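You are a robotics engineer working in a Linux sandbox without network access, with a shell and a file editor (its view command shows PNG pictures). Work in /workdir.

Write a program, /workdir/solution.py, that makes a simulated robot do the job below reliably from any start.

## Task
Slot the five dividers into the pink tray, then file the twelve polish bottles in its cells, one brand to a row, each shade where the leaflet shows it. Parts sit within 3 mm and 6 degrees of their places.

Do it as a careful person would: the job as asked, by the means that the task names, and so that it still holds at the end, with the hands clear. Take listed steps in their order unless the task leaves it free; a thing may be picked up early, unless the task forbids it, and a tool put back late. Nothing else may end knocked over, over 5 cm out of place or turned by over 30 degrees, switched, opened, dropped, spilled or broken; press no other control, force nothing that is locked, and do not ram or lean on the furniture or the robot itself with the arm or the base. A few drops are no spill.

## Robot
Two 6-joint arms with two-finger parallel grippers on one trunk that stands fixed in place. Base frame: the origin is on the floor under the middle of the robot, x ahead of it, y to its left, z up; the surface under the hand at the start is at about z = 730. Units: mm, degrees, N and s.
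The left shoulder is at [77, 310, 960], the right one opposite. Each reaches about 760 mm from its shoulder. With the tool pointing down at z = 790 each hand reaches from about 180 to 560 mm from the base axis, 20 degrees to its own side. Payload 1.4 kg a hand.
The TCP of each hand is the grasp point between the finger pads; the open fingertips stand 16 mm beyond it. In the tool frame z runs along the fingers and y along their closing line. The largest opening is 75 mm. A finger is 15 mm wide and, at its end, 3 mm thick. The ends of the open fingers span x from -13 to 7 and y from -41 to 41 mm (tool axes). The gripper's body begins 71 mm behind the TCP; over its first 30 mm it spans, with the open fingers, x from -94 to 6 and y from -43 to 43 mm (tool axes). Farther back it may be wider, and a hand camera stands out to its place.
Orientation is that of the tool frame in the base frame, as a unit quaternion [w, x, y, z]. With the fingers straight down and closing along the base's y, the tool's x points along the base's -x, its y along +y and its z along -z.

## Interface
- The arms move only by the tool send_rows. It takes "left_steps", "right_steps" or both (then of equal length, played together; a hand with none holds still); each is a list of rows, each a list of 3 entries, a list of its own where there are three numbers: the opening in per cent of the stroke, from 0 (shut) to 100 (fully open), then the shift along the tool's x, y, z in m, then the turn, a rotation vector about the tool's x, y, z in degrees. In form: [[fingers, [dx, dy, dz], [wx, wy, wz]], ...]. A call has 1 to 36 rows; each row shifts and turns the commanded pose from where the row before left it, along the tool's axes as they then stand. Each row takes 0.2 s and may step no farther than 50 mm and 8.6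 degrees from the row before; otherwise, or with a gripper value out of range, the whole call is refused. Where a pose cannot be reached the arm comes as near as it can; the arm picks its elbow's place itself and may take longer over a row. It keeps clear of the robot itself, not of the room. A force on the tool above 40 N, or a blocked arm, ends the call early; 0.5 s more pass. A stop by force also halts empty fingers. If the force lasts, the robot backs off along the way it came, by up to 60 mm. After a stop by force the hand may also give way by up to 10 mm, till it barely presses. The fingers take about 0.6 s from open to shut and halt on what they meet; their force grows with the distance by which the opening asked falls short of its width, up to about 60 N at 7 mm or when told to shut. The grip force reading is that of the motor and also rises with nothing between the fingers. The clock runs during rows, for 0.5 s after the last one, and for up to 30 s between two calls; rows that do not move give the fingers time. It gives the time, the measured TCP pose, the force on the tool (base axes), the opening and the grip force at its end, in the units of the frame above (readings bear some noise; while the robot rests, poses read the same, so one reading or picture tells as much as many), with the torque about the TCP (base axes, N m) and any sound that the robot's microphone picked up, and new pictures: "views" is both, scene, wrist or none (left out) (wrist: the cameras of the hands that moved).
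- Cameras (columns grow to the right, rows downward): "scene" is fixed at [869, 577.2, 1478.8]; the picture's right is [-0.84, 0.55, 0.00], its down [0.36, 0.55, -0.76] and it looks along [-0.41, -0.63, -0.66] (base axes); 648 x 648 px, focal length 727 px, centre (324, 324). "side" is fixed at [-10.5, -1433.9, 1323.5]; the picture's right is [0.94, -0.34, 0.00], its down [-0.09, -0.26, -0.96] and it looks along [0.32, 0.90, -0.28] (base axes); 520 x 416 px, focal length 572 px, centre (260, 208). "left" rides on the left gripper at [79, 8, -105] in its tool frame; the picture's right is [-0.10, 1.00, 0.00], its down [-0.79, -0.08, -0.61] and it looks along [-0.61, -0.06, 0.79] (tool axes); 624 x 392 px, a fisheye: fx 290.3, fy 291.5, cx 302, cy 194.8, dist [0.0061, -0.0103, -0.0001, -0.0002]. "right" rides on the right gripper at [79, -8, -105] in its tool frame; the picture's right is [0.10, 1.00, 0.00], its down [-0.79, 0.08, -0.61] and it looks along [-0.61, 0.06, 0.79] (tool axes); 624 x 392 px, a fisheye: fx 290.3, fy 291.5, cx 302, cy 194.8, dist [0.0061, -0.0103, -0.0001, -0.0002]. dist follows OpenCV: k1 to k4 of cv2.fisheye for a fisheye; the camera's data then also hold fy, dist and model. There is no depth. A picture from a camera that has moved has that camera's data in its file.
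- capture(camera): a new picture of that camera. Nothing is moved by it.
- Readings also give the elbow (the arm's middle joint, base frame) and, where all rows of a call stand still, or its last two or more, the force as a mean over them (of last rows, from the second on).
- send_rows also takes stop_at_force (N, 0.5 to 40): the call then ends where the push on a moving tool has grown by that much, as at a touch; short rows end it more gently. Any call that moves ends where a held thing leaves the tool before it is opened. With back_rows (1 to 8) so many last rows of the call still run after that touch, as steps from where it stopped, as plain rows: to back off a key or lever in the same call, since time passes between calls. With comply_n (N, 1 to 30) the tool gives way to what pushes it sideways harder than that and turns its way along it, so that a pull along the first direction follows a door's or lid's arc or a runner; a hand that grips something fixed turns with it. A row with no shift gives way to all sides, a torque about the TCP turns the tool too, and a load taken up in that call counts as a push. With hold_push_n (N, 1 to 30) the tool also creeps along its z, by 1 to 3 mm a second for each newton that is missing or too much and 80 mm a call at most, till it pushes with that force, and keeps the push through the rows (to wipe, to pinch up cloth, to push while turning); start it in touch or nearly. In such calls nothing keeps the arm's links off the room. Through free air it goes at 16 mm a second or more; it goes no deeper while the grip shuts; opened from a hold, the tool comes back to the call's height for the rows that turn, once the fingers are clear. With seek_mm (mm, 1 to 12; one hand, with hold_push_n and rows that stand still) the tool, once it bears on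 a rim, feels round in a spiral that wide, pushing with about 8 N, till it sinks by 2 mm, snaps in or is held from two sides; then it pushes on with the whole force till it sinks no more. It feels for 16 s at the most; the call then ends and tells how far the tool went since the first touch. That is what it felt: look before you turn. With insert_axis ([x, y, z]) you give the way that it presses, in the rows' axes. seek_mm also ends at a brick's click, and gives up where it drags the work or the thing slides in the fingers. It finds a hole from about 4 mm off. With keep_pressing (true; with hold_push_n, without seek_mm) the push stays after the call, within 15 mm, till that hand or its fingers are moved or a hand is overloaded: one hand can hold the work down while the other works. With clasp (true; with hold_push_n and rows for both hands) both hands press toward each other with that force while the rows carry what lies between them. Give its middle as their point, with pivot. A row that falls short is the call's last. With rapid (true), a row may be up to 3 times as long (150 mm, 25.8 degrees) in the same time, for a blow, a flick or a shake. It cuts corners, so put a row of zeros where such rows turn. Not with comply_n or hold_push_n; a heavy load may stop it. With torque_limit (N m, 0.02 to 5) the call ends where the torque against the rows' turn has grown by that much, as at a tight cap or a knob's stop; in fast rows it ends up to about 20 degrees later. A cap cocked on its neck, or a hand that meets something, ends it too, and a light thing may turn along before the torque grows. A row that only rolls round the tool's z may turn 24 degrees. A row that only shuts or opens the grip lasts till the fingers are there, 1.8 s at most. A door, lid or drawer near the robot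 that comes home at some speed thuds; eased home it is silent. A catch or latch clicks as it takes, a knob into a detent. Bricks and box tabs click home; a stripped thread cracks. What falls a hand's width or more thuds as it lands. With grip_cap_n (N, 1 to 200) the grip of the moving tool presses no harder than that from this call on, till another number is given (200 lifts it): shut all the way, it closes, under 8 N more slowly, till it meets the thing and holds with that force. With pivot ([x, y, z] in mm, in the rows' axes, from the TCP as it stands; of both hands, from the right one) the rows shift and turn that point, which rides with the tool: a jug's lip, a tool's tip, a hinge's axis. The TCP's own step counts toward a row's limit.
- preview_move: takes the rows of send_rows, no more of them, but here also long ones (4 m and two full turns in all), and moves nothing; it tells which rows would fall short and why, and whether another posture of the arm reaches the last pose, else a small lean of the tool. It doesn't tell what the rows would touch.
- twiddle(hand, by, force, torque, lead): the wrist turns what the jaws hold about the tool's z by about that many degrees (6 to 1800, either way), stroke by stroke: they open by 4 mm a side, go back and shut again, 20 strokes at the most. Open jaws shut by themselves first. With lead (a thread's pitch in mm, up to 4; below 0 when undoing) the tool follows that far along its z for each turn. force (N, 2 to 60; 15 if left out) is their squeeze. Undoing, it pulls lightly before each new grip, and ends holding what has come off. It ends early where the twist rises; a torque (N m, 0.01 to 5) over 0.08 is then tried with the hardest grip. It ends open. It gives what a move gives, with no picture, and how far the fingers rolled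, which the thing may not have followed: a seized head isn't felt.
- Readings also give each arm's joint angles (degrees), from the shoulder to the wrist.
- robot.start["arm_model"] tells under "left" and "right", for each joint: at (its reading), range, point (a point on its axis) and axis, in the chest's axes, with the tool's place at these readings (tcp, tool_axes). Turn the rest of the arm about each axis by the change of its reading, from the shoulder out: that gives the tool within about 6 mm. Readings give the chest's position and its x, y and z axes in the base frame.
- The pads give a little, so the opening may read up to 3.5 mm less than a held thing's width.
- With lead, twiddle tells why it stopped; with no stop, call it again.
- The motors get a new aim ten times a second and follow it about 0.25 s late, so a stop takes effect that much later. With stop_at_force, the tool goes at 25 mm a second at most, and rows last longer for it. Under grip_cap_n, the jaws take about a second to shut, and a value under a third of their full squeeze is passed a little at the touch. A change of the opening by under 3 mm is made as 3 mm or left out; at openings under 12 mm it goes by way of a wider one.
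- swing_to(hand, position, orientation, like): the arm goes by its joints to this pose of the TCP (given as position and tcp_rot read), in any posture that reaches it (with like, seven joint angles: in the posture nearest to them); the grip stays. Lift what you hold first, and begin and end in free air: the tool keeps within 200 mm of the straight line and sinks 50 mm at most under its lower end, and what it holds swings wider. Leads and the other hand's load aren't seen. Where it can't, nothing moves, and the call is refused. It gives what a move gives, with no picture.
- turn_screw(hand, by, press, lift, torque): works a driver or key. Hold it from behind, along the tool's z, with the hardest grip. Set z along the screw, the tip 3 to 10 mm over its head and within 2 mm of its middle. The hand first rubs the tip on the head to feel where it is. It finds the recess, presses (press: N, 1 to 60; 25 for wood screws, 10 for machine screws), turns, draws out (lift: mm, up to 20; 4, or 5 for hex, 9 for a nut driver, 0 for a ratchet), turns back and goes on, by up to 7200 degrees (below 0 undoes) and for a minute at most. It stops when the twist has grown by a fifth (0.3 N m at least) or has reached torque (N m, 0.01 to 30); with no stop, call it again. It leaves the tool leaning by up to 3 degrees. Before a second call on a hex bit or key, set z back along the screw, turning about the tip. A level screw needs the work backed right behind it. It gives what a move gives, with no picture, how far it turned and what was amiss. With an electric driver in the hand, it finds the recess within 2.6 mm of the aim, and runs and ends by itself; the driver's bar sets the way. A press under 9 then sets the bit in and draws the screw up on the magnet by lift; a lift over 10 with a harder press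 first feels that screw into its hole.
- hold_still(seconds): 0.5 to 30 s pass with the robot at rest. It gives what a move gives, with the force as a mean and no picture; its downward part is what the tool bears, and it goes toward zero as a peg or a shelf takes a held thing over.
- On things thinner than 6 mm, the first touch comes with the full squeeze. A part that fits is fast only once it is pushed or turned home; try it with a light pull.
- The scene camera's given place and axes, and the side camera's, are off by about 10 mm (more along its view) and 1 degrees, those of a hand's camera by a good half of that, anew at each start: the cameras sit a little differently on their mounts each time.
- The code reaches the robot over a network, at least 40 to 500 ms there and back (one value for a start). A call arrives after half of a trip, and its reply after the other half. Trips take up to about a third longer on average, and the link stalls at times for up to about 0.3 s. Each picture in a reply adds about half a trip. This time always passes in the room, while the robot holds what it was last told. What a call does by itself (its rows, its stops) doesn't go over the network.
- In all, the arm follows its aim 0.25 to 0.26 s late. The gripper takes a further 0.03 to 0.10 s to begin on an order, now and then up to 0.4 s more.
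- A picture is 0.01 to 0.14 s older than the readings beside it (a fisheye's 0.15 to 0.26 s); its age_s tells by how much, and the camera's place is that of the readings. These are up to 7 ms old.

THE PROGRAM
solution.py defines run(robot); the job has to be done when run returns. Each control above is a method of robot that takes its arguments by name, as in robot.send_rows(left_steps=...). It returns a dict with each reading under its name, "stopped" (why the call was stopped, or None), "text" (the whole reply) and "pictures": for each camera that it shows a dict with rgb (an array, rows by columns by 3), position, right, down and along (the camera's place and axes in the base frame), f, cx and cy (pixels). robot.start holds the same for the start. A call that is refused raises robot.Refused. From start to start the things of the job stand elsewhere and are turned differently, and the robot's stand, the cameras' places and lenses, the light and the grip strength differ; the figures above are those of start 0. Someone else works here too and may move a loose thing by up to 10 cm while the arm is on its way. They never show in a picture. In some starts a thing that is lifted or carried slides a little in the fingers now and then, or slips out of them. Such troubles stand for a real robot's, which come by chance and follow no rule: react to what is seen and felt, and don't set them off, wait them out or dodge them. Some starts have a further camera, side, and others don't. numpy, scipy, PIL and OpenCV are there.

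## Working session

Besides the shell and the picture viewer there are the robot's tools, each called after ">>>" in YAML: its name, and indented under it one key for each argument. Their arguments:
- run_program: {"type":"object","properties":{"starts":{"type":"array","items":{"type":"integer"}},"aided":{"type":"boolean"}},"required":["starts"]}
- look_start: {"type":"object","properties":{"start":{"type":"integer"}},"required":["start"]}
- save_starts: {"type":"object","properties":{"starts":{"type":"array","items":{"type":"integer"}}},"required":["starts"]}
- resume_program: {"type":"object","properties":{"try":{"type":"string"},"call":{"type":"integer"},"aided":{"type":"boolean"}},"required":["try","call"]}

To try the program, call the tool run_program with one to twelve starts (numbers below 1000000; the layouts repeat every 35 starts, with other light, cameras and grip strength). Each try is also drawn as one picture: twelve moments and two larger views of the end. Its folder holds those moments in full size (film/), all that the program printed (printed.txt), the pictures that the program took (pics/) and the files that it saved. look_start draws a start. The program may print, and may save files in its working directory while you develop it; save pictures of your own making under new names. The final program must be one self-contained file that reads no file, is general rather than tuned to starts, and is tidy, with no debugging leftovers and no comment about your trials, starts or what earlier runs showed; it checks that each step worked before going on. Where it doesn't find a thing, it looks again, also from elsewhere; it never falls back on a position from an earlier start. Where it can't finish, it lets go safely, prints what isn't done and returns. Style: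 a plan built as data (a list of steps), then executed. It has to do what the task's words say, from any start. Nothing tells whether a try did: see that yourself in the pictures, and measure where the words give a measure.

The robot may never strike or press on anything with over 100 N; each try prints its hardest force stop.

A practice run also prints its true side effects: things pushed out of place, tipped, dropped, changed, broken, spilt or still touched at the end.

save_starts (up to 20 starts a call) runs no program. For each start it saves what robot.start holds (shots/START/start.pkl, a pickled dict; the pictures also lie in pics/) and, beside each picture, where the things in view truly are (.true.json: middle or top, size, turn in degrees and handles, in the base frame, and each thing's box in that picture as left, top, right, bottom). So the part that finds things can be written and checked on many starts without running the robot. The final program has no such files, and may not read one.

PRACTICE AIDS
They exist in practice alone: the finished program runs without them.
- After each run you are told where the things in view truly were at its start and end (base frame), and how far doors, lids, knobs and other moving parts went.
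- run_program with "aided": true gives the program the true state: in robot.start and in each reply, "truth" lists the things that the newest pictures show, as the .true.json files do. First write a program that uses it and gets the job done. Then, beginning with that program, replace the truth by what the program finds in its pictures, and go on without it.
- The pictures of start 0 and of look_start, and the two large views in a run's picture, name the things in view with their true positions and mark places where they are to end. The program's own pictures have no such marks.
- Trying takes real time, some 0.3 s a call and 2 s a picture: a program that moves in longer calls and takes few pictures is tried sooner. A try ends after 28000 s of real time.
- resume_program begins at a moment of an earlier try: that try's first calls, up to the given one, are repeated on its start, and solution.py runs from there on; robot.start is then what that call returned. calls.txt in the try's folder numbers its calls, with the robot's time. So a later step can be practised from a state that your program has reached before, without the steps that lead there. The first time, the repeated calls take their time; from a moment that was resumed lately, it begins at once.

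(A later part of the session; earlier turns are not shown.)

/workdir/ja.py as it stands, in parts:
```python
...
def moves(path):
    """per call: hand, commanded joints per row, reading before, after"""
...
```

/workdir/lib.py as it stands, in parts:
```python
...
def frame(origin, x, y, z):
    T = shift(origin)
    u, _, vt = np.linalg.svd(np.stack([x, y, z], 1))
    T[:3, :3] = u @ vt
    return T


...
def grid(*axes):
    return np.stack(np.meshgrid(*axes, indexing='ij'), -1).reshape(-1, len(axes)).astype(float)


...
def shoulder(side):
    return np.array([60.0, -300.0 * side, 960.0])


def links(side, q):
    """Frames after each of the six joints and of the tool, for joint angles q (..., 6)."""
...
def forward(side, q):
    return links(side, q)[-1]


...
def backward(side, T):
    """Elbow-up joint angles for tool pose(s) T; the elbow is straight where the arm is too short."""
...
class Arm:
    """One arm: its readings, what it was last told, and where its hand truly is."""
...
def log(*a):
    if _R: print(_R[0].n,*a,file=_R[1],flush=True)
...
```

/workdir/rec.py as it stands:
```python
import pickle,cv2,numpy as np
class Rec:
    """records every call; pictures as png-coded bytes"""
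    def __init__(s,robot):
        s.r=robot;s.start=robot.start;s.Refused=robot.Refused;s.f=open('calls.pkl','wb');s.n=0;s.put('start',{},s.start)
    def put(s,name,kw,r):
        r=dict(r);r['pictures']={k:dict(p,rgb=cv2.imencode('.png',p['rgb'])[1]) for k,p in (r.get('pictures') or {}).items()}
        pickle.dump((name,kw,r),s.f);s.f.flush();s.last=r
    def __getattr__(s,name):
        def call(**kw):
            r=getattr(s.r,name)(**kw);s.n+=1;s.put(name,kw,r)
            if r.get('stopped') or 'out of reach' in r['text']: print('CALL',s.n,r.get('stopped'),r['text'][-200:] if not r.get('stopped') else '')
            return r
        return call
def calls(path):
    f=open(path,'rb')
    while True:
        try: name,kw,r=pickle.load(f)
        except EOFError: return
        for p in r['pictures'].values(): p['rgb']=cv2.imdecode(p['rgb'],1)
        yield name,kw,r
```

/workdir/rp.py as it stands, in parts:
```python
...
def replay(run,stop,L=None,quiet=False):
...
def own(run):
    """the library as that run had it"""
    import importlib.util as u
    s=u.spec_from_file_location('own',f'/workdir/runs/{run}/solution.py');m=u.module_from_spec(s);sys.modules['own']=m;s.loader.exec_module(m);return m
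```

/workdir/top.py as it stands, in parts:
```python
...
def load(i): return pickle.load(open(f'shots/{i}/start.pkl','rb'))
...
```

>>> run_program:
  starts: [0,4,26,17]

```text
start 0: the program ran to its end; ended at 187 s after 108 calls; force stops 0; side effects: file long0 is still touched; picture: runs/023_start0/film.png
truly, at the start (base frame, mm): long divider middle [370.0, 70.0, 749.0], turned -90.0 degrees; long divider middle [407.0, 70.0, 749.0], turned -90.0 degrees; short divider middle [357.0, -100.0, 749.0], turned -90.0 degrees; short divider middle [390.0, -100.0, 749.0], turned -90.0 degrees; short divider middle [423.0, -100.0, 749.0], turned -90.0 degrees; polish bottle middle [672.0, -161.0, 770.0], turned 2.0 degrees; polish bottle middle [560.0, 125.0, 776.0], turned -5.0 degrees; polish bottle middle [553.0, -283.0, 776.0], turned -115.0 degrees; polish bottle middle [533.0, 198.0, 776.0], turned 99.0 degrees; polish bottle middle [470.0, 150.0, 778.0], turned -104.0 degrees; polish bottle middle [364.0, -259.0, 778.0], turned 21.0 degrees; polish bottle middle [561.0, 252.0, 778.0], turned -1.0 degrees; polish bottle middle [362.0, -206.0, 778.0], turned 114.0 degrees; polish bottle middle [644.0, -226.0, 772.0], turned -128.0 degrees; polish bottle middle [470.0, 225.0, 772.0], turned -83.0 degrees; polish bottle middle [578.0, -226.0, 772.0], turned -130.0 degrees
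truly, at the end (base frame, mm): long divider middle [586.0, -12.0, 796.0], turned -92.0 degrees; long divider middle [407.0, 70.0, 749.0], turned -90.0 degrees; short divider middle [357.0, -100.0, 749.0], turned -90.0 degrees; short divider middle [390.0, -100.0, 749.0], turned -90.0 degrees; short divider middle [423.0, -100.0, 749.0], turned -90.0 degrees; polish bottle middle [672.0, -161.0, 770.0], turned 2.0 degrees; polish bottle middle [560.0, 125.0, 776.0], turned -5.0 degrees; polish bottle middle [553.0, -283.0, 776.0], turned -115.0 degrees; polish bottle middle [533.0, 198.0, 776.0], turned 99.0 degrees; polish bottle middle [470.0, 150.0, 778.0], turned -104.0 degrees; polish bottle middle [364.0, -259.0, 778.0], turned 21.0 degrees; polish bottle middle [561.0, 252.0, 778.0], turned -1.0 degrees; polish bottle middle [362.0, -206.0, 778.0], turned 114.0 degrees; polish bottle middle [644.0, -226.0, 772.0], turned -127.0 degrees; polish bottle middle [470.0, 225.0, 772.0], turned -83.0 degrees; polish bottle middle [578.0, -226.0, 772.0], turned -129.0 degrees
Trouble: the divider 1 would not go in
Trouble: the divider 1 would not go in
Trouble: the divider 1 would not go in
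debug stop

start 4: the program ran to its end; ended at 531 s after 266 calls; force stops 0; side effects: file grey is still touched; picture: runs/023_start4/film.png
truly, at the start (base frame, mm): long divider middle [270.0, 20.0, 749.0], turned -90.0 degrees; long divider middle [307.0, 20.0, 749.0], turned -90.0 degrees; short divider middle [257.0, -150.0, 749.0], turned -90.0 degrees; short divider middle [290.0, -150.0, 749.0], turned -90.0 degrees; short divider middle [323.0, -150.0, 749.0], turned -90.0 degrees; polish bottle middle [440.0, -230.0, 776.0], turned -90.0 degrees; polish bottle middle [516.0, 86.0, 776.0], turned 31.0 degrees; polish bottle middle [441.0, -318.0, 776.0], turned -104.0 degrees; polish bottle middle [510.0, 153.0, 776.0], turned -39.0 degrees; polish bottle middle [370.0, 100.0, 778.0], turned -104.0 degrees; polish bottle middle [302.0, -351.0, 778.0], turned -53.0 degrees; polish bottle middle [533.0, 216.0, 778.0], turned 22.0 degrees; polish bottle middle [491.0, -411.0, 742.0], turned -180.0 degrees; polish bottle middle [615.0, -322.0, 743.0], turned -155.0 degrees; polish bottle middle [391.0, 157.0, 772.0], turned 72.0 degrees; polish bottle middle [536.0, -239.0, 772.0], turned -38.0 degrees
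truly, at the end (base frame, mm): long divider middle [487.0, -49.0, 753.0], turned -89.0 degrees; long divider middle [446.0, -50.0, 753.0], turned -88.0 degrees; short divider middle [468.0, -91.0, 753.0], turned -178.0 degrees; short divider middle [466.0, -9.0, 753.0], turned -178.0 degrees; short divider middle [466.0, -50.0, 753.0], turned -178.0 degrees; polish bottle middle [507.0, 15.0, 780.0], turned -87.0 degrees; polish bottle middle [509.0, -23.0, 823.0], turned 91.0 degrees; polish bottle middle [441.0, -318.0, 776.0], turned -104.0 degrees; polish bottle middle [510.0, 153.0, 776.0], turned -39.0 degrees; polish bottle middle [370.0, 101.0, 778.0], turned -104.0 degrees; polish bottle middle [302.0, -350.0, 778.0], turned -53.0 degrees; polish bottle middle [533.0, 216.0, 778.0], turned 22.0 degrees; polish bottle middle [491.0, -411.0, 742.0], turned -180.0 degrees; polish bottle middle [615.0, -322.0, 743.0], turned -155.0 degrees; polish bottle middle [391.0, 158.0, 772.0], turned 72.0 degrees; polish bottle middle [536.0, -239.0, 772.0], turned -38.0 degrees
Trouble: the grey would not go in
Trouble: the grey would not go in
Trouble: the grey would not go in
debug stop

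start 26: the program ran to its end; ended at 527 s after 257 calls; force stops 0; side effects: file pink is still touched; picture: runs/023_start26/film.png
truly, at the start (base frame, mm): long divider middle [220.0, 70.0, 749.0], turned -90.0 degrees; long divider middle [257.0, 70.0, 749.0], turned -90.0 degrees; short divider middle [207.0, -100.0, 749.0], turned -90.0 degrees; short divider middle [240.0, -100.0, 749.0], turned -90.0 degrees; short divider middle [273.0, -100.0, 749.0], turned -90.0 degrees; polish bottle middle [377.0, -192.0, 776.0], turned -111.0 degrees; polish bottle middle [271.0, 193.0, 776.0], turned -158.0 degrees; polish bottle middle [458.0, -256.0, 776.0], turned -169.0 degrees; polish bottle middle [365.0, 182.0, 776.0], turned -176.0 degrees; polish bottle middle [343.0, 108.0, 778.0], turned -124.0 degrees; polish bottle middle [290.0, -339.0, 772.0], turned -69.0 degrees; polish bottle middle [455.0, 205.0, 778.0], turned 131.0 degrees; polish bottle middle [229.0, -203.0, 778.0], turned 180.0 degrees; polish bottle middle [469.0, -191.0, 772.0], turned -21.0 degrees; polish bottle middle [410.0, 263.0, 772.0], turned 57.0 degrees; polish bottle middle [523.0, -256.0, 766.0], turned 156.0 degrees
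truly, at the end (base frame, mm): long divider middle [451.0, -13.0, 753.0], turned -90.0 degrees; long divider middle [410.0, -13.0, 753.0], turned -90.0 degrees; short divider middle [430.0, -54.0, 753.0], turned 0.0 degrees; short divider middle [431.0, -13.0, 753.0], turned 0.0 degrees; short divider middle [430.0, 28.0, 753.0], turned 0.0 degrees; polish bottle middle [471.0, 48.0, 780.0], turned -89.0 degrees; polish bottle middle [471.0, 8.0, 780.0], turned 89.0 degrees; polish bottle middle [473.0, -32.0, 820.0], turned -91.0 degrees; polish bottle middle [365.0, 182.0, 776.0], turned -176.0 degrees; polish bottle middle [343.0, 108.0, 778.0], turned -124.0 degrees; polish bottle middle [290.0, -339.0, 772.0], turned -69.0 degrees; polish bottle middle [455.0, 205.0, 778.0], turned 131.0 degrees; polish bottle middle [229.0, -203.0, 778.0], turned 180.0 degrees; polish bottle middle [469.0, -191.0, 772.0], turned -21.0 degrees; polish bottle middle [410.0, 263.0, 772.0], turned 57.0 degrees; polish bottle middle [523.0, -256.0, 766.0], turned 156.0 degrees
CALL 29 None ]
right_elbow: [117.1, -356.9, 1217.0]
left joints allow a turn about the tool's z of: [20.0, -160.0]
chest position: [0.1, -0.0, 960.2]
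chest axes: [[1.0, 0.0, 0.0], [0.0, 1.0, 0.0], [0.0, 0.0, 1.0]]
Trouble: the left arm stopped short: out of reach
Trouble: the divider 1 would not go in
Trouble: the pink would not go in
debug stop

start 17: the program ran to its end; ended at 638 s after 324 calls; force stops 0; side effects: file blue is still touched; picture: runs/023_start17/film.png
truly, at the start (base frame, mm): long divider middle [220.0, 20.0, 749.0], turned -90.0 degrees; long divider middle [257.0, 20.0, 749.0], turned -90.0 degrees; short divider middle [207.0, -150.0, 749.0], turned -90.0 degrees; short divider middle [240.0, -150.0, 749.0], turned -90.0 degrees; short divider middle [273.0, -150.0, 749.0], turned -90.0 degrees; polish bottle middle [417.0, -211.0, 776.0], turned 171.0 degrees; polish bottle middle [475.0, 57.0, 776.0], turned 48.0 degrees; polish bottle middle [494.0, -224.0, 776.0], turned -112.0 degrees; polish bottle middle [367.0, 184.0, 776.0], turned -166.0 degrees; polish bottle middle [355.0, 79.0, 778.0], turned 160.0 degrees; polish bottle middle [350.0, -414.0, 742.0], turned 172.0 degrees; polish bottle middle [490.0, 166.0, 778.0], turned 106.0 degrees; polish bottle middle [385.0, -342.0, 778.0], turned 63.0 degrees; polish bottle middle [540.0, -326.0, 766.0], turned 178.0 degrees; polish bottle middle [452.0, 215.0, 772.0], turned 178.0 degrees; polish bottle middle [478.0, -316.0, 772.0], turned 13.0 degrees
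truly, at the end (base frame, mm): long divider middle [406.0, -66.0, 753.0], turned -90.0 degrees; long divider middle [447.0, -66.0, 753.0], turned -90.0 degrees; short divider middle [427.0, -107.0, 753.0], turned -180.0 degrees; short divider middle [426.0, -26.0, 753.0], turned 0.0 degrees; short divider middle [426.0, -67.0, 753.0], turned 0.0 degrees; polish bottle middle [468.0, -5.0, 780.0], turned -90.0 degrees; polish bottle middle [467.0, -45.0, 780.0], turned 90.0 degrees; polish bottle middle [468.0, -88.0, 780.0], turned -91.0 degrees; polish bottle middle [468.0, -121.0, 822.0], turned -91.0 degrees; polish bottle middle [355.0, 79.0, 778.0], turned 160.0 degrees; polish bottle middle [350.0, -414.0, 742.0], turned 172.0 degrees; polish bottle middle [490.0, 166.0, 778.0], turned 106.0 degrees; polish bottle middle [385.0, -342.0, 778.0], turned 63.0 degrees; polish bottle middle [540.0, -326.0, 766.0], turned 178.0 degrees; polish bottle middle [452.0, 215.0, 772.0], turned 178.0 degrees; polish bottle middle [478.0, -316.0, 772.0], turned 13.0 degrees
Trouble: the blue would not go in
Trouble: the blue would not go in
Trouble: the blue would not go in
debug stop
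```

```bash
cd /workdir; cat > lg <<'E'
#!/bin/bash
# lg run from to : compact log
awk -v a=${2:-0} -v b=${3:-99999} '$1>=a && $1<=b' runs/$1/log.txt | grep -v ' found ' | sed -E 's/ +/ /g; s/\[ /[/g; s/ \]/]/g; s/-0\.([] ])/0\1/g; s/\.([] ])/\1/g'
E
chmod +x lg; ./lg 023_start17 | grep -v look | grep -v held | head -150
```

```text
27 MOVE divider 1 right 0.8 grip [-22.8 0 28] [0.1 0 -1] to [442.9 -59.7 740] [0 0 1]
29 recognise divider 1 [-0.6 0 0 0 0 -0.4] 0.86 80
31 take divider 1 miss [-0.2 1 0.8 -0.1 0.1 0.1] width 1.8/2.0
34 over [1.3 0.1 2 1.3 -1 2.3]
36 down 1 [1 -2.3 0.1 1 -2 0.1]
39 down 1 [-1.2 1.3 -1.5 -1.2 1 -1.3]
42 down 1 [-1 1 -2.4 -1 0.3 -2.5]
43 down 2 [2.2 1.1 1.7 2.2 0.9 2.8]
44 down 3 [2.8 -2.4 3 2.8 -2.3 4.6]
47 recognise divider 1 [-2.4 -0.6 -1.9 -0.7 0.1 -0.1] 0.89 80
47 SEATED divider 1 [0.2 0.2]
47 MOVE divider 2 right 1.0 grip [-22.8 0 28] [0.1 0 -1] to [403.5 -59.5 740] [0 0 1]
49 recognise divider 2 [-0.4 0.2 0 0 0 -0.2] 0.80 80
51 take divider 2 miss [-0.4 0.5 0.6 -0.3 -0.2 0] width 1.8/2.0
54 over [1.5 -2.3 1.1 1.5 -2.8 1.4]
56 down 1 [0.3 -0.9 -0.2 0.3 -1.4 -0.6]
57 down 2 [1.5 -0.3 1.8 1.5 -0.1 1.4]
58 down 3 [3 -2.6 2.4 3 -2.8 4]
62 down 1 [0.7 -0.4 -0.3 0.7 -0.7 -0.3]
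63 down 2 [2.1 0.4 1.7 2.1 0.4 1.7]
64 down 3 [2.8 -2.6 2.5 2.8 -3 3.1]
67 recognise divider 2 [-2 -0.6 -0.8 -0.6 0.4 0.2] 0.89 80
67 SEATED divider 2 [0.8 0.4]
67 MOVE divider 3 left 3.1 grip [4.6 0 27.5] [-0.3 0 -0.9] to [431.1 -58.2 740] [0 0 1]
70 recognise divider 3 [-0.6 0.7 0 0 0 0.2] 0.84 53
72 take divider 3 miss [-0.4 -0.6 -0.7 -0.2 -0.2 -0.2] width 1.8/2.0
75 over [-2.2 0.3 3.4 -2.2 0.1 2.7]
77 down 1 [-0.2 -0.2 -1.9 -0.2 -0.3 -1.7]
78 down 2 [-3.2 -0.4 2.9 -3.2 -0.8 2]
79 down 3 [-3.9 1.8 3.3 -3.9 2.4 1.9]
82 recognise divider 3 [-1.9 1.8 -0.8 0.6 0.9 -0.4] 0.84 53
82 SEATED divider 3 [0.4 0.2]
82 MOVE divider 4 left 3.0 grip [4.6 0 27.5] [-0.3 0 -0.9] to [432.1 -20.9 740] [0 0 1]
84 recognise divider 4 [-0.4 0.3 0 0 0 0.1] 0.84 53
86 take divider 4 miss [-0.9 0.4 -0.4 -0.1 -0.2 -0.1] width 1.8/2.0
89 over [1.5 1.7 4.3 1.5 1.2 3.1]
91 down 1 [-0.3 0.3 -0.2 -0.3 0.7 -0.4]
92 down 2 [-2.9 -1.1 2.8 -2.9 -1.1 1.7]
93 down 3 [-3.9 2.3 3.9 -3.9 2.5 2.5]
97 down 1 [0 0.5 -0.3 0 1.1 -0.5]
98 down 2 [-2.1 -0.1 3.7 -2.1 -0.1 2.7]
99 down 3 [-4.3 2 4.9 -4.3 1.9 3.5]
103 down 1 [-0.5 0.3 -0.1 -0.5 0.9 0.1]
104 down 2 [-2.6 0.3 2.5 -2.6 0.3 1.9]
105 down 3 [-3.8 2.6 4.1 -3.8 2.8 2.8]
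108 recognise divider 4 [-1.8 2.4 -1.7 0.6 0.8 0.1] 0.84 53
108 SEATED divider 4 [0.4 0.2]
108 MOVE divider 5 right 10.7 grip [-3.8 0 27.7] [0.3 0 -1] to [438.1 -108 740] [0 0 1]
111 recognise divider 5 [-0.2 0.8 0 0 0 0] 0.84 53
113 take divider 5 miss [1.3 0.4 1 -0.1 0.2 0.1] width 1.8/2.0
116 over [-0.2 0.6 0.9 -0.2 0.6 0.9]
118 down 1 [1.1 1 -0.7 1.1 0.9 -0.3]
119 down 2 [2.9 -0.4 1.8 2.9 -0.2 2.5]
120 down 3 [4.5 2.1 1.8 4.5 2 3.4]
124 down 1 [-0.1 0.3 -1.6 -0.1 0.4 -2]
125 down 2 [3.1 0.2 2.1 3.1 0.4 3.3]
126 down 3 [4.8 2.6 2.2 4.8 2.4 3.8]
130 down 1 [0.3 1.1 1 0.3 0.6 1]
131 down 2 [2.3 0.3 1.8 2.3 0.7 2.4]
132 down 3 [4.7 2.2 1.8 4.7 2.1 3.3]
135 recognise divider 5 [-2.7 -1.6 -0.4 -0.4 1.4 0] 0.84 53
135 SEATED divider 5 [0.5 0.6]
141 recognise red [0.5 -1.1 0 0 0 0] 0.64 328
141 faces red 170.7 [1.8 1.8 1.8 1.7 1.7 1.7 1.7 1.7]
141 MOVE red right 0.6 grip [1.1 -1.3 72.7] [-0.2 0.3 -0.9] to [484.9 -1.7 740] [0 0 1]
143 recognise red [0.4 0.1 0 0 0 0] 0.60 107
145 take red miss [-0.4 0.6 -0.1 -0.2 -0.2 0.1] width 17.5/18.0
148 over [-0.4 2.4 0.6 -0.5 2.6 0.6]
150 down 1 [0.3 0.8 0.9 0.2 0.6 0.9]
153 recognise red [-0.3 -0.7 0.6 0.2 0.3 0] 0.58 107
153 SEATED red [1.1 0.3]
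160 recognise grey [0.2 1 0 0 0 0] 0.53 326
160 faces grey 48.0 [1.7 1.7 1.7 1.5 1.4 1.4 1.4 1.4]
160 MOVE grey left 1.2 grip [1.6 0.6 72.7] [-0.3 -0.1 -0.9] to [485.5 -39.8 740] [0 0 1]
162 recognise grey [-0.7 -1.3 0 0 0 0] 0.60 106
164 take grey miss [-1.6 1.5 -0.7 -0.3 -0.2 0.2] width 17.5/18.0
167 over [-1.2 5.3 -0.5 -2.1 4.6 -0.5]
169 down 1 [1.4 0.7 2.7 1.6 0.7 2.7]
172 down 1 [1.7 4.1 2.8 -0.3 3.2 2.8]
175 down 1 [-1.5 1.8 2.6 -0.4 1.8 2.6]
178 down 1 [0.1 1.4 2.2 -1 1.1 2.2]
181 recognise grey [1 -5 -1 -3.7 -0.6 0] 0.61 106
181 MOVE grey right 1.0 grip [-1.7 0 72.7] [0.3 0 -0.9] to [484.9 -41 740] [0 0 1]
184 recognise grey [0 1.6 0.4 2.1 0.1 0] 0.60 106
186 take grey miss [-0.4 -0.1 0.4 0 -0.2 -0.1] width 17.5/18.0
189 over [-1.1 -2.8 -0.1 -0.5 -2.7 -0.1]
191 down 1 [0.9 0.3 2.5 -0.3 0.2 2.5]
194 recognise grey [0.3 -0.2 -1 -1.8 0 0] 0.51 106
194 SEATED grey [0.7 0.4]
200 recognise pink [0.2 -1.4 0 0 0 0] 0.48 327
200 faces pink 69.2 [1.7 1.7 1.7 1.5 1.3 1.3 1.3 1.3]
200 MOVE pink right 0.6 grip [-1.7 0 72.7] [0.3 0 -0.9] to [484.7 -84.6 740] [0 0 1]
202 recognise pink [-0.2 0.5 0 0 0 0] 0.52 106
204 take pink miss [-0.3 0 0.1 0.2 -0.2 0] width 17.5/18.0
207 over [0.1 -2.2 1.3 0.6 -2.1 1.3]
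209 down 1 [2 0.3 1.3 1.3 0.3 1.3]
212 down 1 [4.8 1.8 1.1 2.4 1.8 1]
215 down 1 [-6.1 -3.3 26.4 -3 -3 26.2]
218 down 1 [1 1.4 1.7 0.7 1.4 1.7]
221 recognise pink [-0.5 0.3 -0.2 -0.4 0 0] 0.51 107
221 MOVE pink right 0.8 grip [-1.7 0 72.7] [0.3 0 -0.9] to [484.8 -83.2 740] [0 0 1]
223 recognise pink [0 -0.1 0 0 0 0] 0.53 107
225 take pink miss [-1.8 1 -0.1 0 -0.4 -0.1] width 17.5/18.0
228 over [-0.8 -2.8 6.7 -0.3 -2.5 6.7]
230 down 1 [2.1 1.8 2.8 0.8 1.9 2.8]
233 down 1 [2 0 2.5 1.3 0.1 2.5]
236 down 1 [-0.7 -0.4 2.4 -0.8 -0.4 2.4]
239 recognise pink [-0.3 -1.3 -0.9 -0.1 0 0] 0.52 105
239 SEATED pink [2 0.3]
246 recognise blue [0.3 0.1 0 0 0 0] 0.48 329
246 faces blue 13.8 [1.7 1.7 1.7 1.4 1.4 1.1 1 1]
246 MOVE blue right 2.0 grip [-2.8 -0.5 72.1] [0.6 0.1 -0.8] to [485 -123.1 740] [0 0 1]
249 recognise blue [0.1 0.5 0 0 0 0] 0.54 114
251 take blue miss [-0.1 2 -1.4 -0.4 -0.1 0] width 17.1/18.0
254 over [-0.6 -6.4 3.6 0.4 -5.7 3.6]
256 down 1 [-2.6 -0.6 2.6 -0.7 -0.3 2.6]
259 down 1 [7.1 2.3 26 4.2 1.6 25.8]
262 down 1 [-2.3 0.1 2.1 -0.6 0.3 2.1]
265 down 1 [-1.6 -1 2.9 -0.8 -1 2.9]
268 recognise blue [-1.6 4.7 -1.4 1.1 0 0] 0.52 115
268 MOVE blue right 0.8 grip [-1.7 0 72.7] [0.3 0 -0.9] to [483.9 -124.3 740] [0 0 1]
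270 recognise blue [-0.6 -0.1 0 0 0 0] 0.57 107
272 take blue miss [-0.4 -0.8 -0.7 0.4 -0.1 -0.2] width 17.5/18.0
275 over [1.6 -2.1 3.2 1.6 -1.9 3.2]
277 down 1 [4.9 1.1 1.1 2.2 1.1 1]
280 down 1 [-6.1 -1.4 26.6 -3.1 -1.2 26.5]
283 down 1 [5 1.7 1.3 2.6 1.6 1.2]
286 down 1 [2.6 3.7 2.3 2 3.3 2.3]
289 down 1 [-6.2 -2.1 27.5 -3.5 -1.9 27.4]
290 MISHAP the blue would not go in
292 over [0.9 0.9 -1.3 1.1 1 -1.3]
294 down 1 [3.5 1.5 2.5 1.5 1.4 2.4]
297 down 1 [1.9 1.5 3.1 1.8 1.2 3.1]
300 down 1 [-4.8 -2.7 27.5 -3.1 -2.4 27.5]
303 down 1 [3.8 1.8 2.5 2.7 1.6 2.5]
306 down 1 [3.3 -0.1 2.1 0.9 -0.5 2.1]
307 MISHAP the blue would not go in
309 over [-4.6 -2.1 1.7 -1.5 -2 1.6]
311 down 1 [0.5 0.8 28.5 -0.3 0.8 28.5]
314 down 1 [-0.6 2.3 3.8 -0.9 2.2 3.8]
317 down 1 [-1.7 2.6 4.5 -1.3 2.3 4.5]
320 down 1 [2.7 -3.1 28.9 2.5 -2.8 28.9]
323 down 1 [0.9 -0.6 29.1 1 -0.4 29.1]
324 MISHAP the blue would not go in
```

```bash
cd /workdir && ./lg 023_start17 272 290; python3 t61.py 023_start17 275 277 > /dev/null; cp v/a.png v/b.png
```

```text
272 take blue miss [-0.4 -0.8 -0.7 0.4 -0.1 -0.2] width 17.5/18.0
275 look right b0.84 t0.81 trim [0.1 0.4 -0.3 0 0.2 0] tray [82 -3.3 0]
275 held [-0.6 0.1 -0.6 0.1 0.3 0] 0.68 85 w 17.5
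275 over [1.6 -2.1 3.2 1.6 -1.9 3.2]
277 look right b0.81 t0.85 trim [0 0.4 -0.1 0 0.1 0] tray [81.9 -3.1 0]
277 held [1 0.1 0 -0.1 -3.7 0] 0.50 84 w 17.5
277 down 1 [4.9 1.1 1.1 2.2 1.1 1]
280 look right b0.82 t0.87 trim [0.1 0.2 0.6 -0.1 0 0] tray [82.1 -3.1 0]
280 held [-0.5 0 -1 0.1 4.2 0] 0.63 85 w 17.5
280 down 1 [-6.1 -1.4 26.6 -3.1 -1.2 26.5]
283 look right b0.83 t0.85 trim [0.4 -0.5 -0.1 0 0 0] tray [82 -2.3 0.1]
283 held [0.5 0.1 0.6 0 -3.3 0] 0.49 85 w 17.5
283 down 1 [5 1.7 1.3 2.6 1.6 1.2]
286 look right b0.88 t0.87 trim [-0.1 0.2 -0.3 -0.2 0 0.1] tray [82.2 -2.9 0]
286 held [0.6 -0.1 -0.8 0.1 -0.9 0] 0.53 85 w 17.5
286 down 1 [2.6 3.7 2.3 2 3.3 2.3]
289 look right b0.82 t0.86 trim [0.5 -0.6 0.7 -0.1 0 -0.2] tray [82 -2.1 0.1]
289 held [-0.4 0.1 -1 0.1 4.1 0] 0.61 86 w 17.5
289 down 1 [-6.2 -2.1 27.5 -3.5 -1.9 27.4]
290 MISHAP the blue would not go in
```

View /workdir/v/b.png

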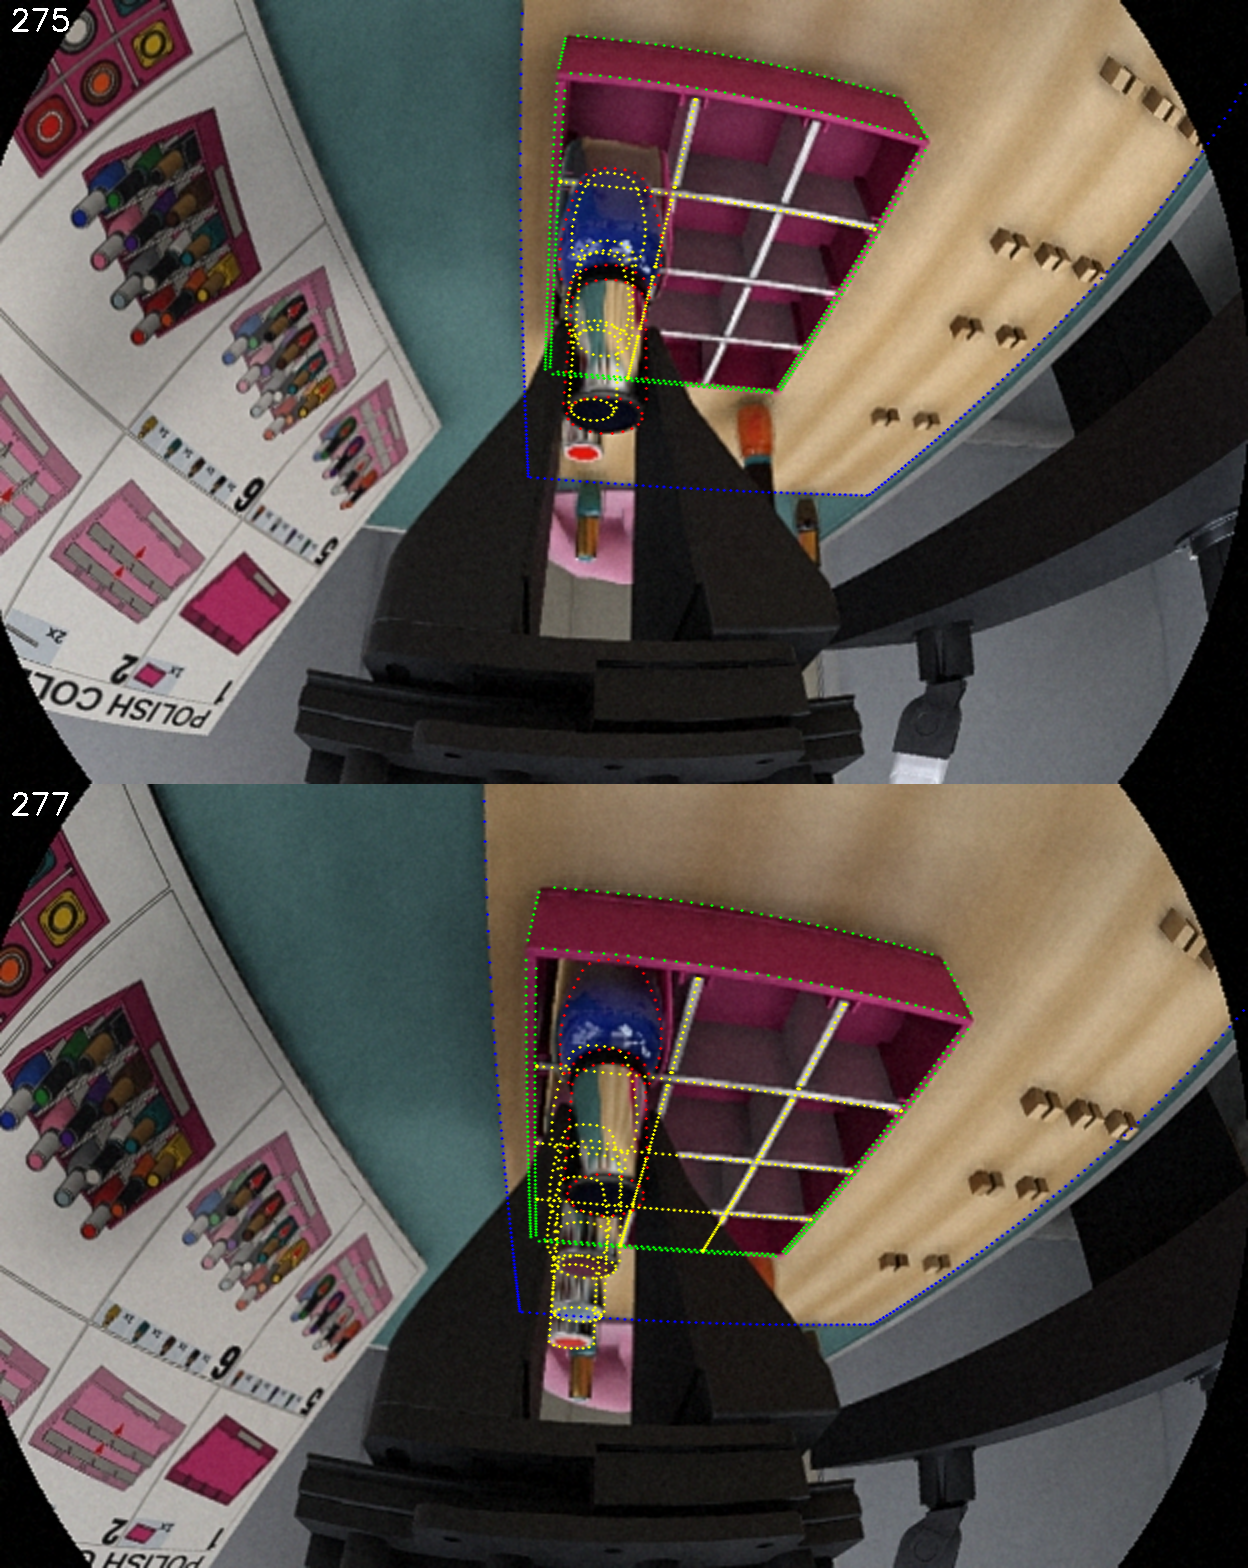

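```bash
cd /workdir && ./lg 023_start17 27 110 | grep -E "look|down|MOVE" | sed -E 's/look (left|right) b[0-9.]+ t[0-9.]+ trim//' | cut -c1-70 | paste -sd' ' | fold -w 4000; echo; ./lg 023_start0 27 56; echo; ./lg 023_start26 27 50; python3 - <<'E'
from rec import calls
for n,(a,k,r) in enumerate(calls('runs/023_start26/calls.pkl')):
    if n==29: print(r['text'][:700]);break
E
```

```text
27 MOVE divider 1 right 0.8 grip [-22.8 0 28] [0.1 0 -1] to [442.9 -59 29  [-0.2 -0.3 -0.3 0 -0.1 -0.1] tray [59 -0.2 -0.3] 34  [-0.7 -0.2 0.2 0 -0.3 0.1] tray [60 0 0] 36  [1 0.1 -0.3 0 0.4 0.1] tray [60.8 -0.1 0.1] 36 down 1 [1 -2.3 0.1 1 -2 0.1] 39  [0.4 0 -0.3 0 0.2 0.1] tray [60.6 0 0.1] 39 down 1 [-1.2 1.3 -1.5 -1.2 1 -1.3] 42  [0.7 0 -0.5 0 0.3 0] tray [60.7 0.1 0.1] 42 down 1 [-1 1 -2.4 -1 0.3 -2.5] 43 down 2 [2.2 1.1 1.7 2.2 0.9 2.8] 44 down 3 [2.8 -2.4 3 2.8 -2.3 4.6] 47  [-0.8 -0.4 0.2 -0.1 -0.4 0] tray [62 0.5 0] 47 MOVE divider 2 right 1.0 grip [-22.8 0 28] [0.1 0 -1] to [403.5 -59 49  [-0.1 0.4 -0.2 0 -0.1 0] tray [61.6 0.7 -0.1] 54  [1.2 0.2 0 0 0.4 0] tray [63.6 0.5 0] 56  [0.8 0.2 0.1 0 0.3 0.1] tray [63.7 0.3 0.1] 56 down 1 [0.3 -0.9 -0.2 0.3 -1.4 -0.6] 57 down 2 [1.5 -0.3 1.8 1.5 -0.1 1.4] 58 down 3 [3 -2.6 2.4 3 -2.8 4] 60  [0.7 -0.7 -0.1 0 0.3 -0.1] tray [67.1 1.4 -0.1] 62  [0.4 0.1 0.1 0 0.1 0] tray [67.3 1.3 -0.1] 62 down 1 [0.7 -0.4 -0.3 0.7 -0.7 -0.3] 63 down 2 [2.1 0.4 1.7 2.1 0.4 1.7] 64 down 3 [2.8 -2.6 2.5 2.8 -3 3.1] 67  [0.5 -0.3 0 -0.1 0.2 0] tray [69.1 1.8 -0.2] 67 MOVE divider 3 left 3.1 grip [4.6 0 27.5] [-0.3 0 -0.9] to [431.1 - 70  [0 0.1 0 0 0 0.1] tray [67.2 1.9 -0.1] 75  [0.2 0 0 0 0 -0.1] tray [68.9 0.5 -0.4] 77  [0.5 -0.1 0 0 0 0.1] tray [69 0 -0.3] 77 down 1 [-0.2 -0.2 -1.9 -0.2 -0.3 -1.7] 78 down 2 [-3.2 -0.4 2.9 -3.2 -0.8 2] 79 down 3 [-3.9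 1.8 3.3 -3.9 2.4 1.9] 82  [-0.1 0.1 -0.2 0 0 0] tray [70.1 -1.9 0] 82 MOVE divider 4 left 3.0 grip [4.6 0 27.5] [-0.3 0 -0.9] to [432.1 - 84  [-0.1 0 -0.2 0 0 0] tray [68.5 -1.1 0] 89  [-0.2 0.6 0 0 0 0] tray [69.9 -0.3 0] 91  [0.4 0.8 0 -0.1 0 0] tray [69.8 -0.1 0] 91 down 1 [-0.3 0.3 -0.2 -0.3 0.7 -0.4] 92 down 2 [-2.9 -1.1 2.8 -2.9 -1.1 1.7] 93 down 3 [-3.9 2.3 3.9 -3.9 2.5 2.5] 95  [-0.2 0.7 -0.2 0 0 0] tray [72 -2.5 0] 97  [0.3 0.3 0 0 -0.1 0] tray [71.9 -3.3 0] 97 down 1 [0 0.5 -0.3 0 1.1 -0.5] 98 down 2 [-2.1 -0.1 3.7 -2.1 -0.1 2.7] 99 down 3 [-4.3 2 4.9 -4.3 1.9 3.5] 101  [-0.2 0.5 -0.1 0 0 0] tray [74.2 -4.8 -0.1] 103  [0 0.7 -0.3 0 0 0] tray [74.1 -5 -0.1] 103 down 1 [-0.5 0.3 -0.1 -0.5 0.9 0.1] 104 down 2 [-2.6 0.3 2.5 -2.6 0.3 1.9] 105 down 3 [-3.8 2.6 4.1 -3.8 2.8 2.8] 108  [-0.1 0.6 0 0 0 0] tray [76.1 -7 0] 108 MOVE divider 5 right 10.7 grip [-3.8 0 27.7] [0.3 0 -1] to [438.1 

27 MOVE divider 1 left 8.6 grip [52.4 0 25.4] [-0.7 0 -0.7] to [611 2.3 740] [0 0 1]
30 look left b0.27 t0.20 trim [2.1 1.1 0.3 0.1 0 0] tray [60.5 2.3 0.1]
30 recognise divider 1 [0.1 1.3 0 0 0 0] 0.89 80
32 take divider 1 miss [0 -1.6 1 -0.1 -0.2 -0.2] width 1.7/2.0
35 look left b0.50 t0.70 trim [0.4 1.2 -0.2 0 0.1 -0.1] tray [60.8 2.6 -0.3]
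35 held [0 0 0 0 0 0] 0.00 0 w 1.7
35 over [0.9 -5.3 3.1 0.9 -4.6 3.6]
37 look left b0.30 t0.35 trim [0.7 0.3 -0.6 -0.1 0.1 -0.3] tray [60.8 2.6 -0.3]
37 held [0 0 0 0 0 0] 0.00 0 w 1.7
37 down 1 [-0.5 -0.3 -1.2 -0.5 -0.7 -0.7]
38 down 2 [-5.5 1.7 9.3 -5.5 0.1 7.2]
40 look left b0.49 t0.60 trim [0.5 2.3 -0.3 0 0.1 0.1] tray [61.1 2.6 -0.5]
40 held [0 0 0 0 0 0] 0.00 0 w 1.7
42 look left b0.29 t0.33 trim [0 0.1 0.6 0 0.1 -0.5] tray [61.1 2.6 -0.5]
42 held [0 0 0 0 0 0] 0.00 0 w 1.7
42 down 1 [-1.5 3.9 -1.5 -1.5 2.7 -2]
45 look left b0.30 t0.30 trim [0.4 -0.1 0.4 0 0.1 -0.3] tray [61.1 2.6 -0.5]
45 held [0 0 0 0 0 0] 0.00 0 w 1.7
45 down 1 [2.1 0.4 -2.7 2.1 1.1 -2]
48 look left b0.27 t0.29 trim [-0.7 0.2 1 0 0 -0.7] tray [61.1 2.6 -0.5]
48 held [0 0 0 0 0 0] 0.00 0 w 1.7
48 down 1 [2.5 3.6 -4.5 2.5 2.6 -3.5]
51 look left b0.30 t0.38 trim [0.3 0.2 0.4 0 0.1 -0.2] tray [61.1 2.6 -0.5]
51 held [0 0 0 0 0 0] 0.00 0 w 1.7
51 down 1 [-2.3 -3.1 -3.6 -2.3 -1.4 -3.5]
52 MISHAP the divider 1 would not go in
54 look left b0.44 t0.67 trim [0 -0.5 -0.5 0 0.1 -0.1] tray [61.4 1.8 -0.5]
54 held [0 0 0 0 0 0] 0.00 0 w 1.7
54 over [1.1 -2 -2.2 1.1 -2.3 -2.7]
56 look left b0.29 t0.44 trim [0.4 -0.2 0.4 -0.2 0.1 -0.2] tray [61.4 1.8 -0.5]
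56 held [0 0 0 0 0 0] 0.00 0 w 1.7
56 down 1 [0.8 -0.4 0.6 0.8 -1.2 0.5]

27 MOVE divider 1 left 1.5 grip [22.8 0 28] [-0.1 0 -1] to [415.1 -51.9 740] [0 0 1]
29 MISHAP the left arm stopped short: out of reach
31 MOVE divider 1 left 1.5 grip [22.8 0 28] [-0.1 0 -1] to [415.1 -51.9 740] [0 0 1]
33 look left b0.42 t0.81 trim [-0.2 0 -0.4 0 -0.1 0] tray [59.4 0 0]
33 recognise divider 1 [-0.1 0.9 0 0 0 -0.1] 0.89 80
35 take divider 1 miss [1.5 -2.8 1.8 0.2 0.4 -0.1] width 1.6/2.0
38 look left b0.66 t0.71 trim [0.8 -0.3 -0.4 0.1 0.3 0] tray [61.2 0.3 0]
38 held [-0.3 0.1 0 0 0 -0.1] 0.67 20 w 1.6
38 over [-2.8 -2.4 1.7 -2.8 -1.8 2]
40 look left b0.66 t0.65 trim [0.5 -0.4 -0.2 0.1 0.2 0] tray [61.3 0.7 0]
40 held [0 0 0 0 0 0] 0.67 20 w 1.6
40 down 1 [-2.6 0 -0.1 -2.6 0 -0.4]
43 look left b0.67 t0.63 trim [0.3 -0.4 0.1 -0.1 0.1 0] tray [61.3 1.1 0]
43 held [0 0 0 0 0 0] 0.67 20 w 1.6
43 down 1 [1.3 -0.3 -1.1 1.3 -0.7 -1.9]
44 down 2 [-1.7 0.4 4.6 -1.7 0 3]
46 look left b0.68 t0.66 trim [0.5 0.1 -0.3 0.1 0.2 0] tray [62.2 1 -0.4]
46 held [0 0 0 0 0 0] 0.67 20 w 1.6
48 look left b0.67 t0.65 trim [0.6 -0.2 -0.5 0 0.1 0] tray [62.3 1.2 -0.4]
48 held [0 0 0 0 0 0] 0.67 20 w 1.6
48 down 1 [0.8 -1.1 -0.5 0.8 -1.1 -0.8]
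49 down 2 [-2.4 -0.6 5.5 -2.4 -0.4 4.2]
time_s: 80.7
left_position: [228.8, 107.1, 801.3]
left_tcp_rot: [0.0, 0.679, 0.733, -0.027]
left_wrist_force: [1.0, 0.7, 2.2]
left_wrist_torque: [0.08, 0.0, 0.04]
left_width: 15.5
left_finger_force: 0.2
left_joint angles: [52.3, 18.1, 0.0, 127.5, 33.9, 87.0, -33.3]
left_elbow: [122.0, 219.0, 1211.0]
left hand out of reach, approached as far as the arm can: row 27 (row 27: the arm would meet the robot's body; short by 5.0 mm and 1.0 degrees)
right_position: [267.2, -507.9, 984.0]
right_tcp_rot: [0.01, 0.384, 0.923, -0.004]
right_wrist_force: [0.1, -0.1, -2.1]
right_wrist_torque: [-0.09, -0.03, -0.04]
right_width: 75.1
right_finger_force: 0.0
right_joint angles: [-45.1, 13.2, 0.0, 88.7, 76.8, 
```

```bash
cd /workdir && cat > t64.py <<'E'
from rp import *
import pickle,inspect
D=[]
for run in sys.argv[1:]:
    L=own(run);f=L.Arm.follow;sd=L.Arm.send;cur={}
    def send(s,c,*a,**k):
        cur['c']=np.array(c);return sd(s,c,*a,**k)
    def follow(s,path,*a,**k):
        q0,l0,t0=s.q.copy(),s.link.copy(),L.backward(s.side,s.told);st=[x.function for x in inspect.stack()[1:4]];fr=inspect.stack()[2].frame.f_locals
        f(s,path,*a,**k)
        D.append(dict(run=run,n=s.robot.n,side=s.side,path=np.array(path),cmd=cur['c'],q0=q0,l0=l0,t0=t0,q=s.q.copy(),link=s.link.copy(),st=st,k=fr.get('k') if st[1]=='bring' else None,w=s.width))
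    L.Arm.follow=follow;L.Arm.send=send;L.tripped=lambda *a:None
    L.run=L._run
    replay(run,9999,L,True)
pickle.dump(D,open('cache/moves.pkl','wb'));print(len(D))
E
time python3 t64.py 023_start0 023_start4 023_start17 023_start26 022_start0 022_start4 | grep -v Trouble
```

```text
764
real	2m28.556s
user	2m31.495s
sys	0m1.483s
```

```bash
cd /workdir && cat > t65.py <<'E'
from lib import *
import pickle,matplotlib;matplotlib.use('Agg');import matplotlib.pyplot as P
D=pickle.load(open('cache/moves.pkl','rb'))
free=[d for d in D if not (d['st'][1]=='bring' and d['st'][0]=='glide' and d['k'] is not None and (d['k']>1 or d['w']>10) and d['path'].shape[0]>0 and forward(d['side'],d['path'][-1])[2,3]<forward(d['side'],d['l0'])[2,3])]
print(len(free))
fig,ax=P.subplots(6,3,figsize=(17,17))
for j in range(6):
    R=[]
    for d in free:
        c=d['cmd'][:,j];p=np.r_[d['l0'][j],d['path'][:,j]];dp=np.diff(p);mv=np.flatnonzero(np.abs(dp)>0.02)
        if not len(mv) or np.abs(p-p[0]).max()<0.1: continue
        s=np.sign(dp[mv[-1]]);k=mv[-1]
        while k>0 and dp[k-1]*s>-0.001:k-=1
        run=abs(p[-1]-p[k]);F=links(d['side'],d['q']);r=np.linalg.norm((F[3][:3,3]-shoulder(d['side']))[:2])
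        R.append((s,c[-1]-d['q'][j],run,r,abs(dp[mv[-1]]),d['link'][j]-p[-1],d['st'][0]=='swing',d['side'],{'0':0,'4':1,'17':2,'26':3}[d['run'].split('start')[1]]))
    R=np.array(R);col=np.where(R[:,6]>0,'r','b')
    ax[j,0].scatter(R[:,2],R[:,1],c=col,s=7);ax[j,0].set_xscale('log');ax[j,0].set_title(f'j{j} lag vs run')
    ax[j,1].scatter(R[:,3],R[:,1],c=R[:,8]*2+(R[:,7]>0),cmap='Paired',vmin=0,vmax=12,s=9);ax[j,1].set_title('lag vs wrist radius')
    ax[j,2].scatter(R[:,2]*R[:,0],R[:,5],c=col,s=7);ax[j,2].set_xscale('symlog',linthresh=.3);ax[j,2].set_title('err vs signed run')
    for a in ax[j]: a.grid()
P.tight_layout();P.savefig('v/a.png',dpi=80)
E
python3 t65.py
```

```text
Traceback (most recent call last):
  File "/workdir/t65.py", line 2, in <module>
    import pickle,matplotlib;matplotlib.use('Agg');import matplotlib.pyplot as P
    ^^^^^^^^^^^^^^^^^^^^^^^^
ModuleNotFoundError: No module named 'matplotlib'
```

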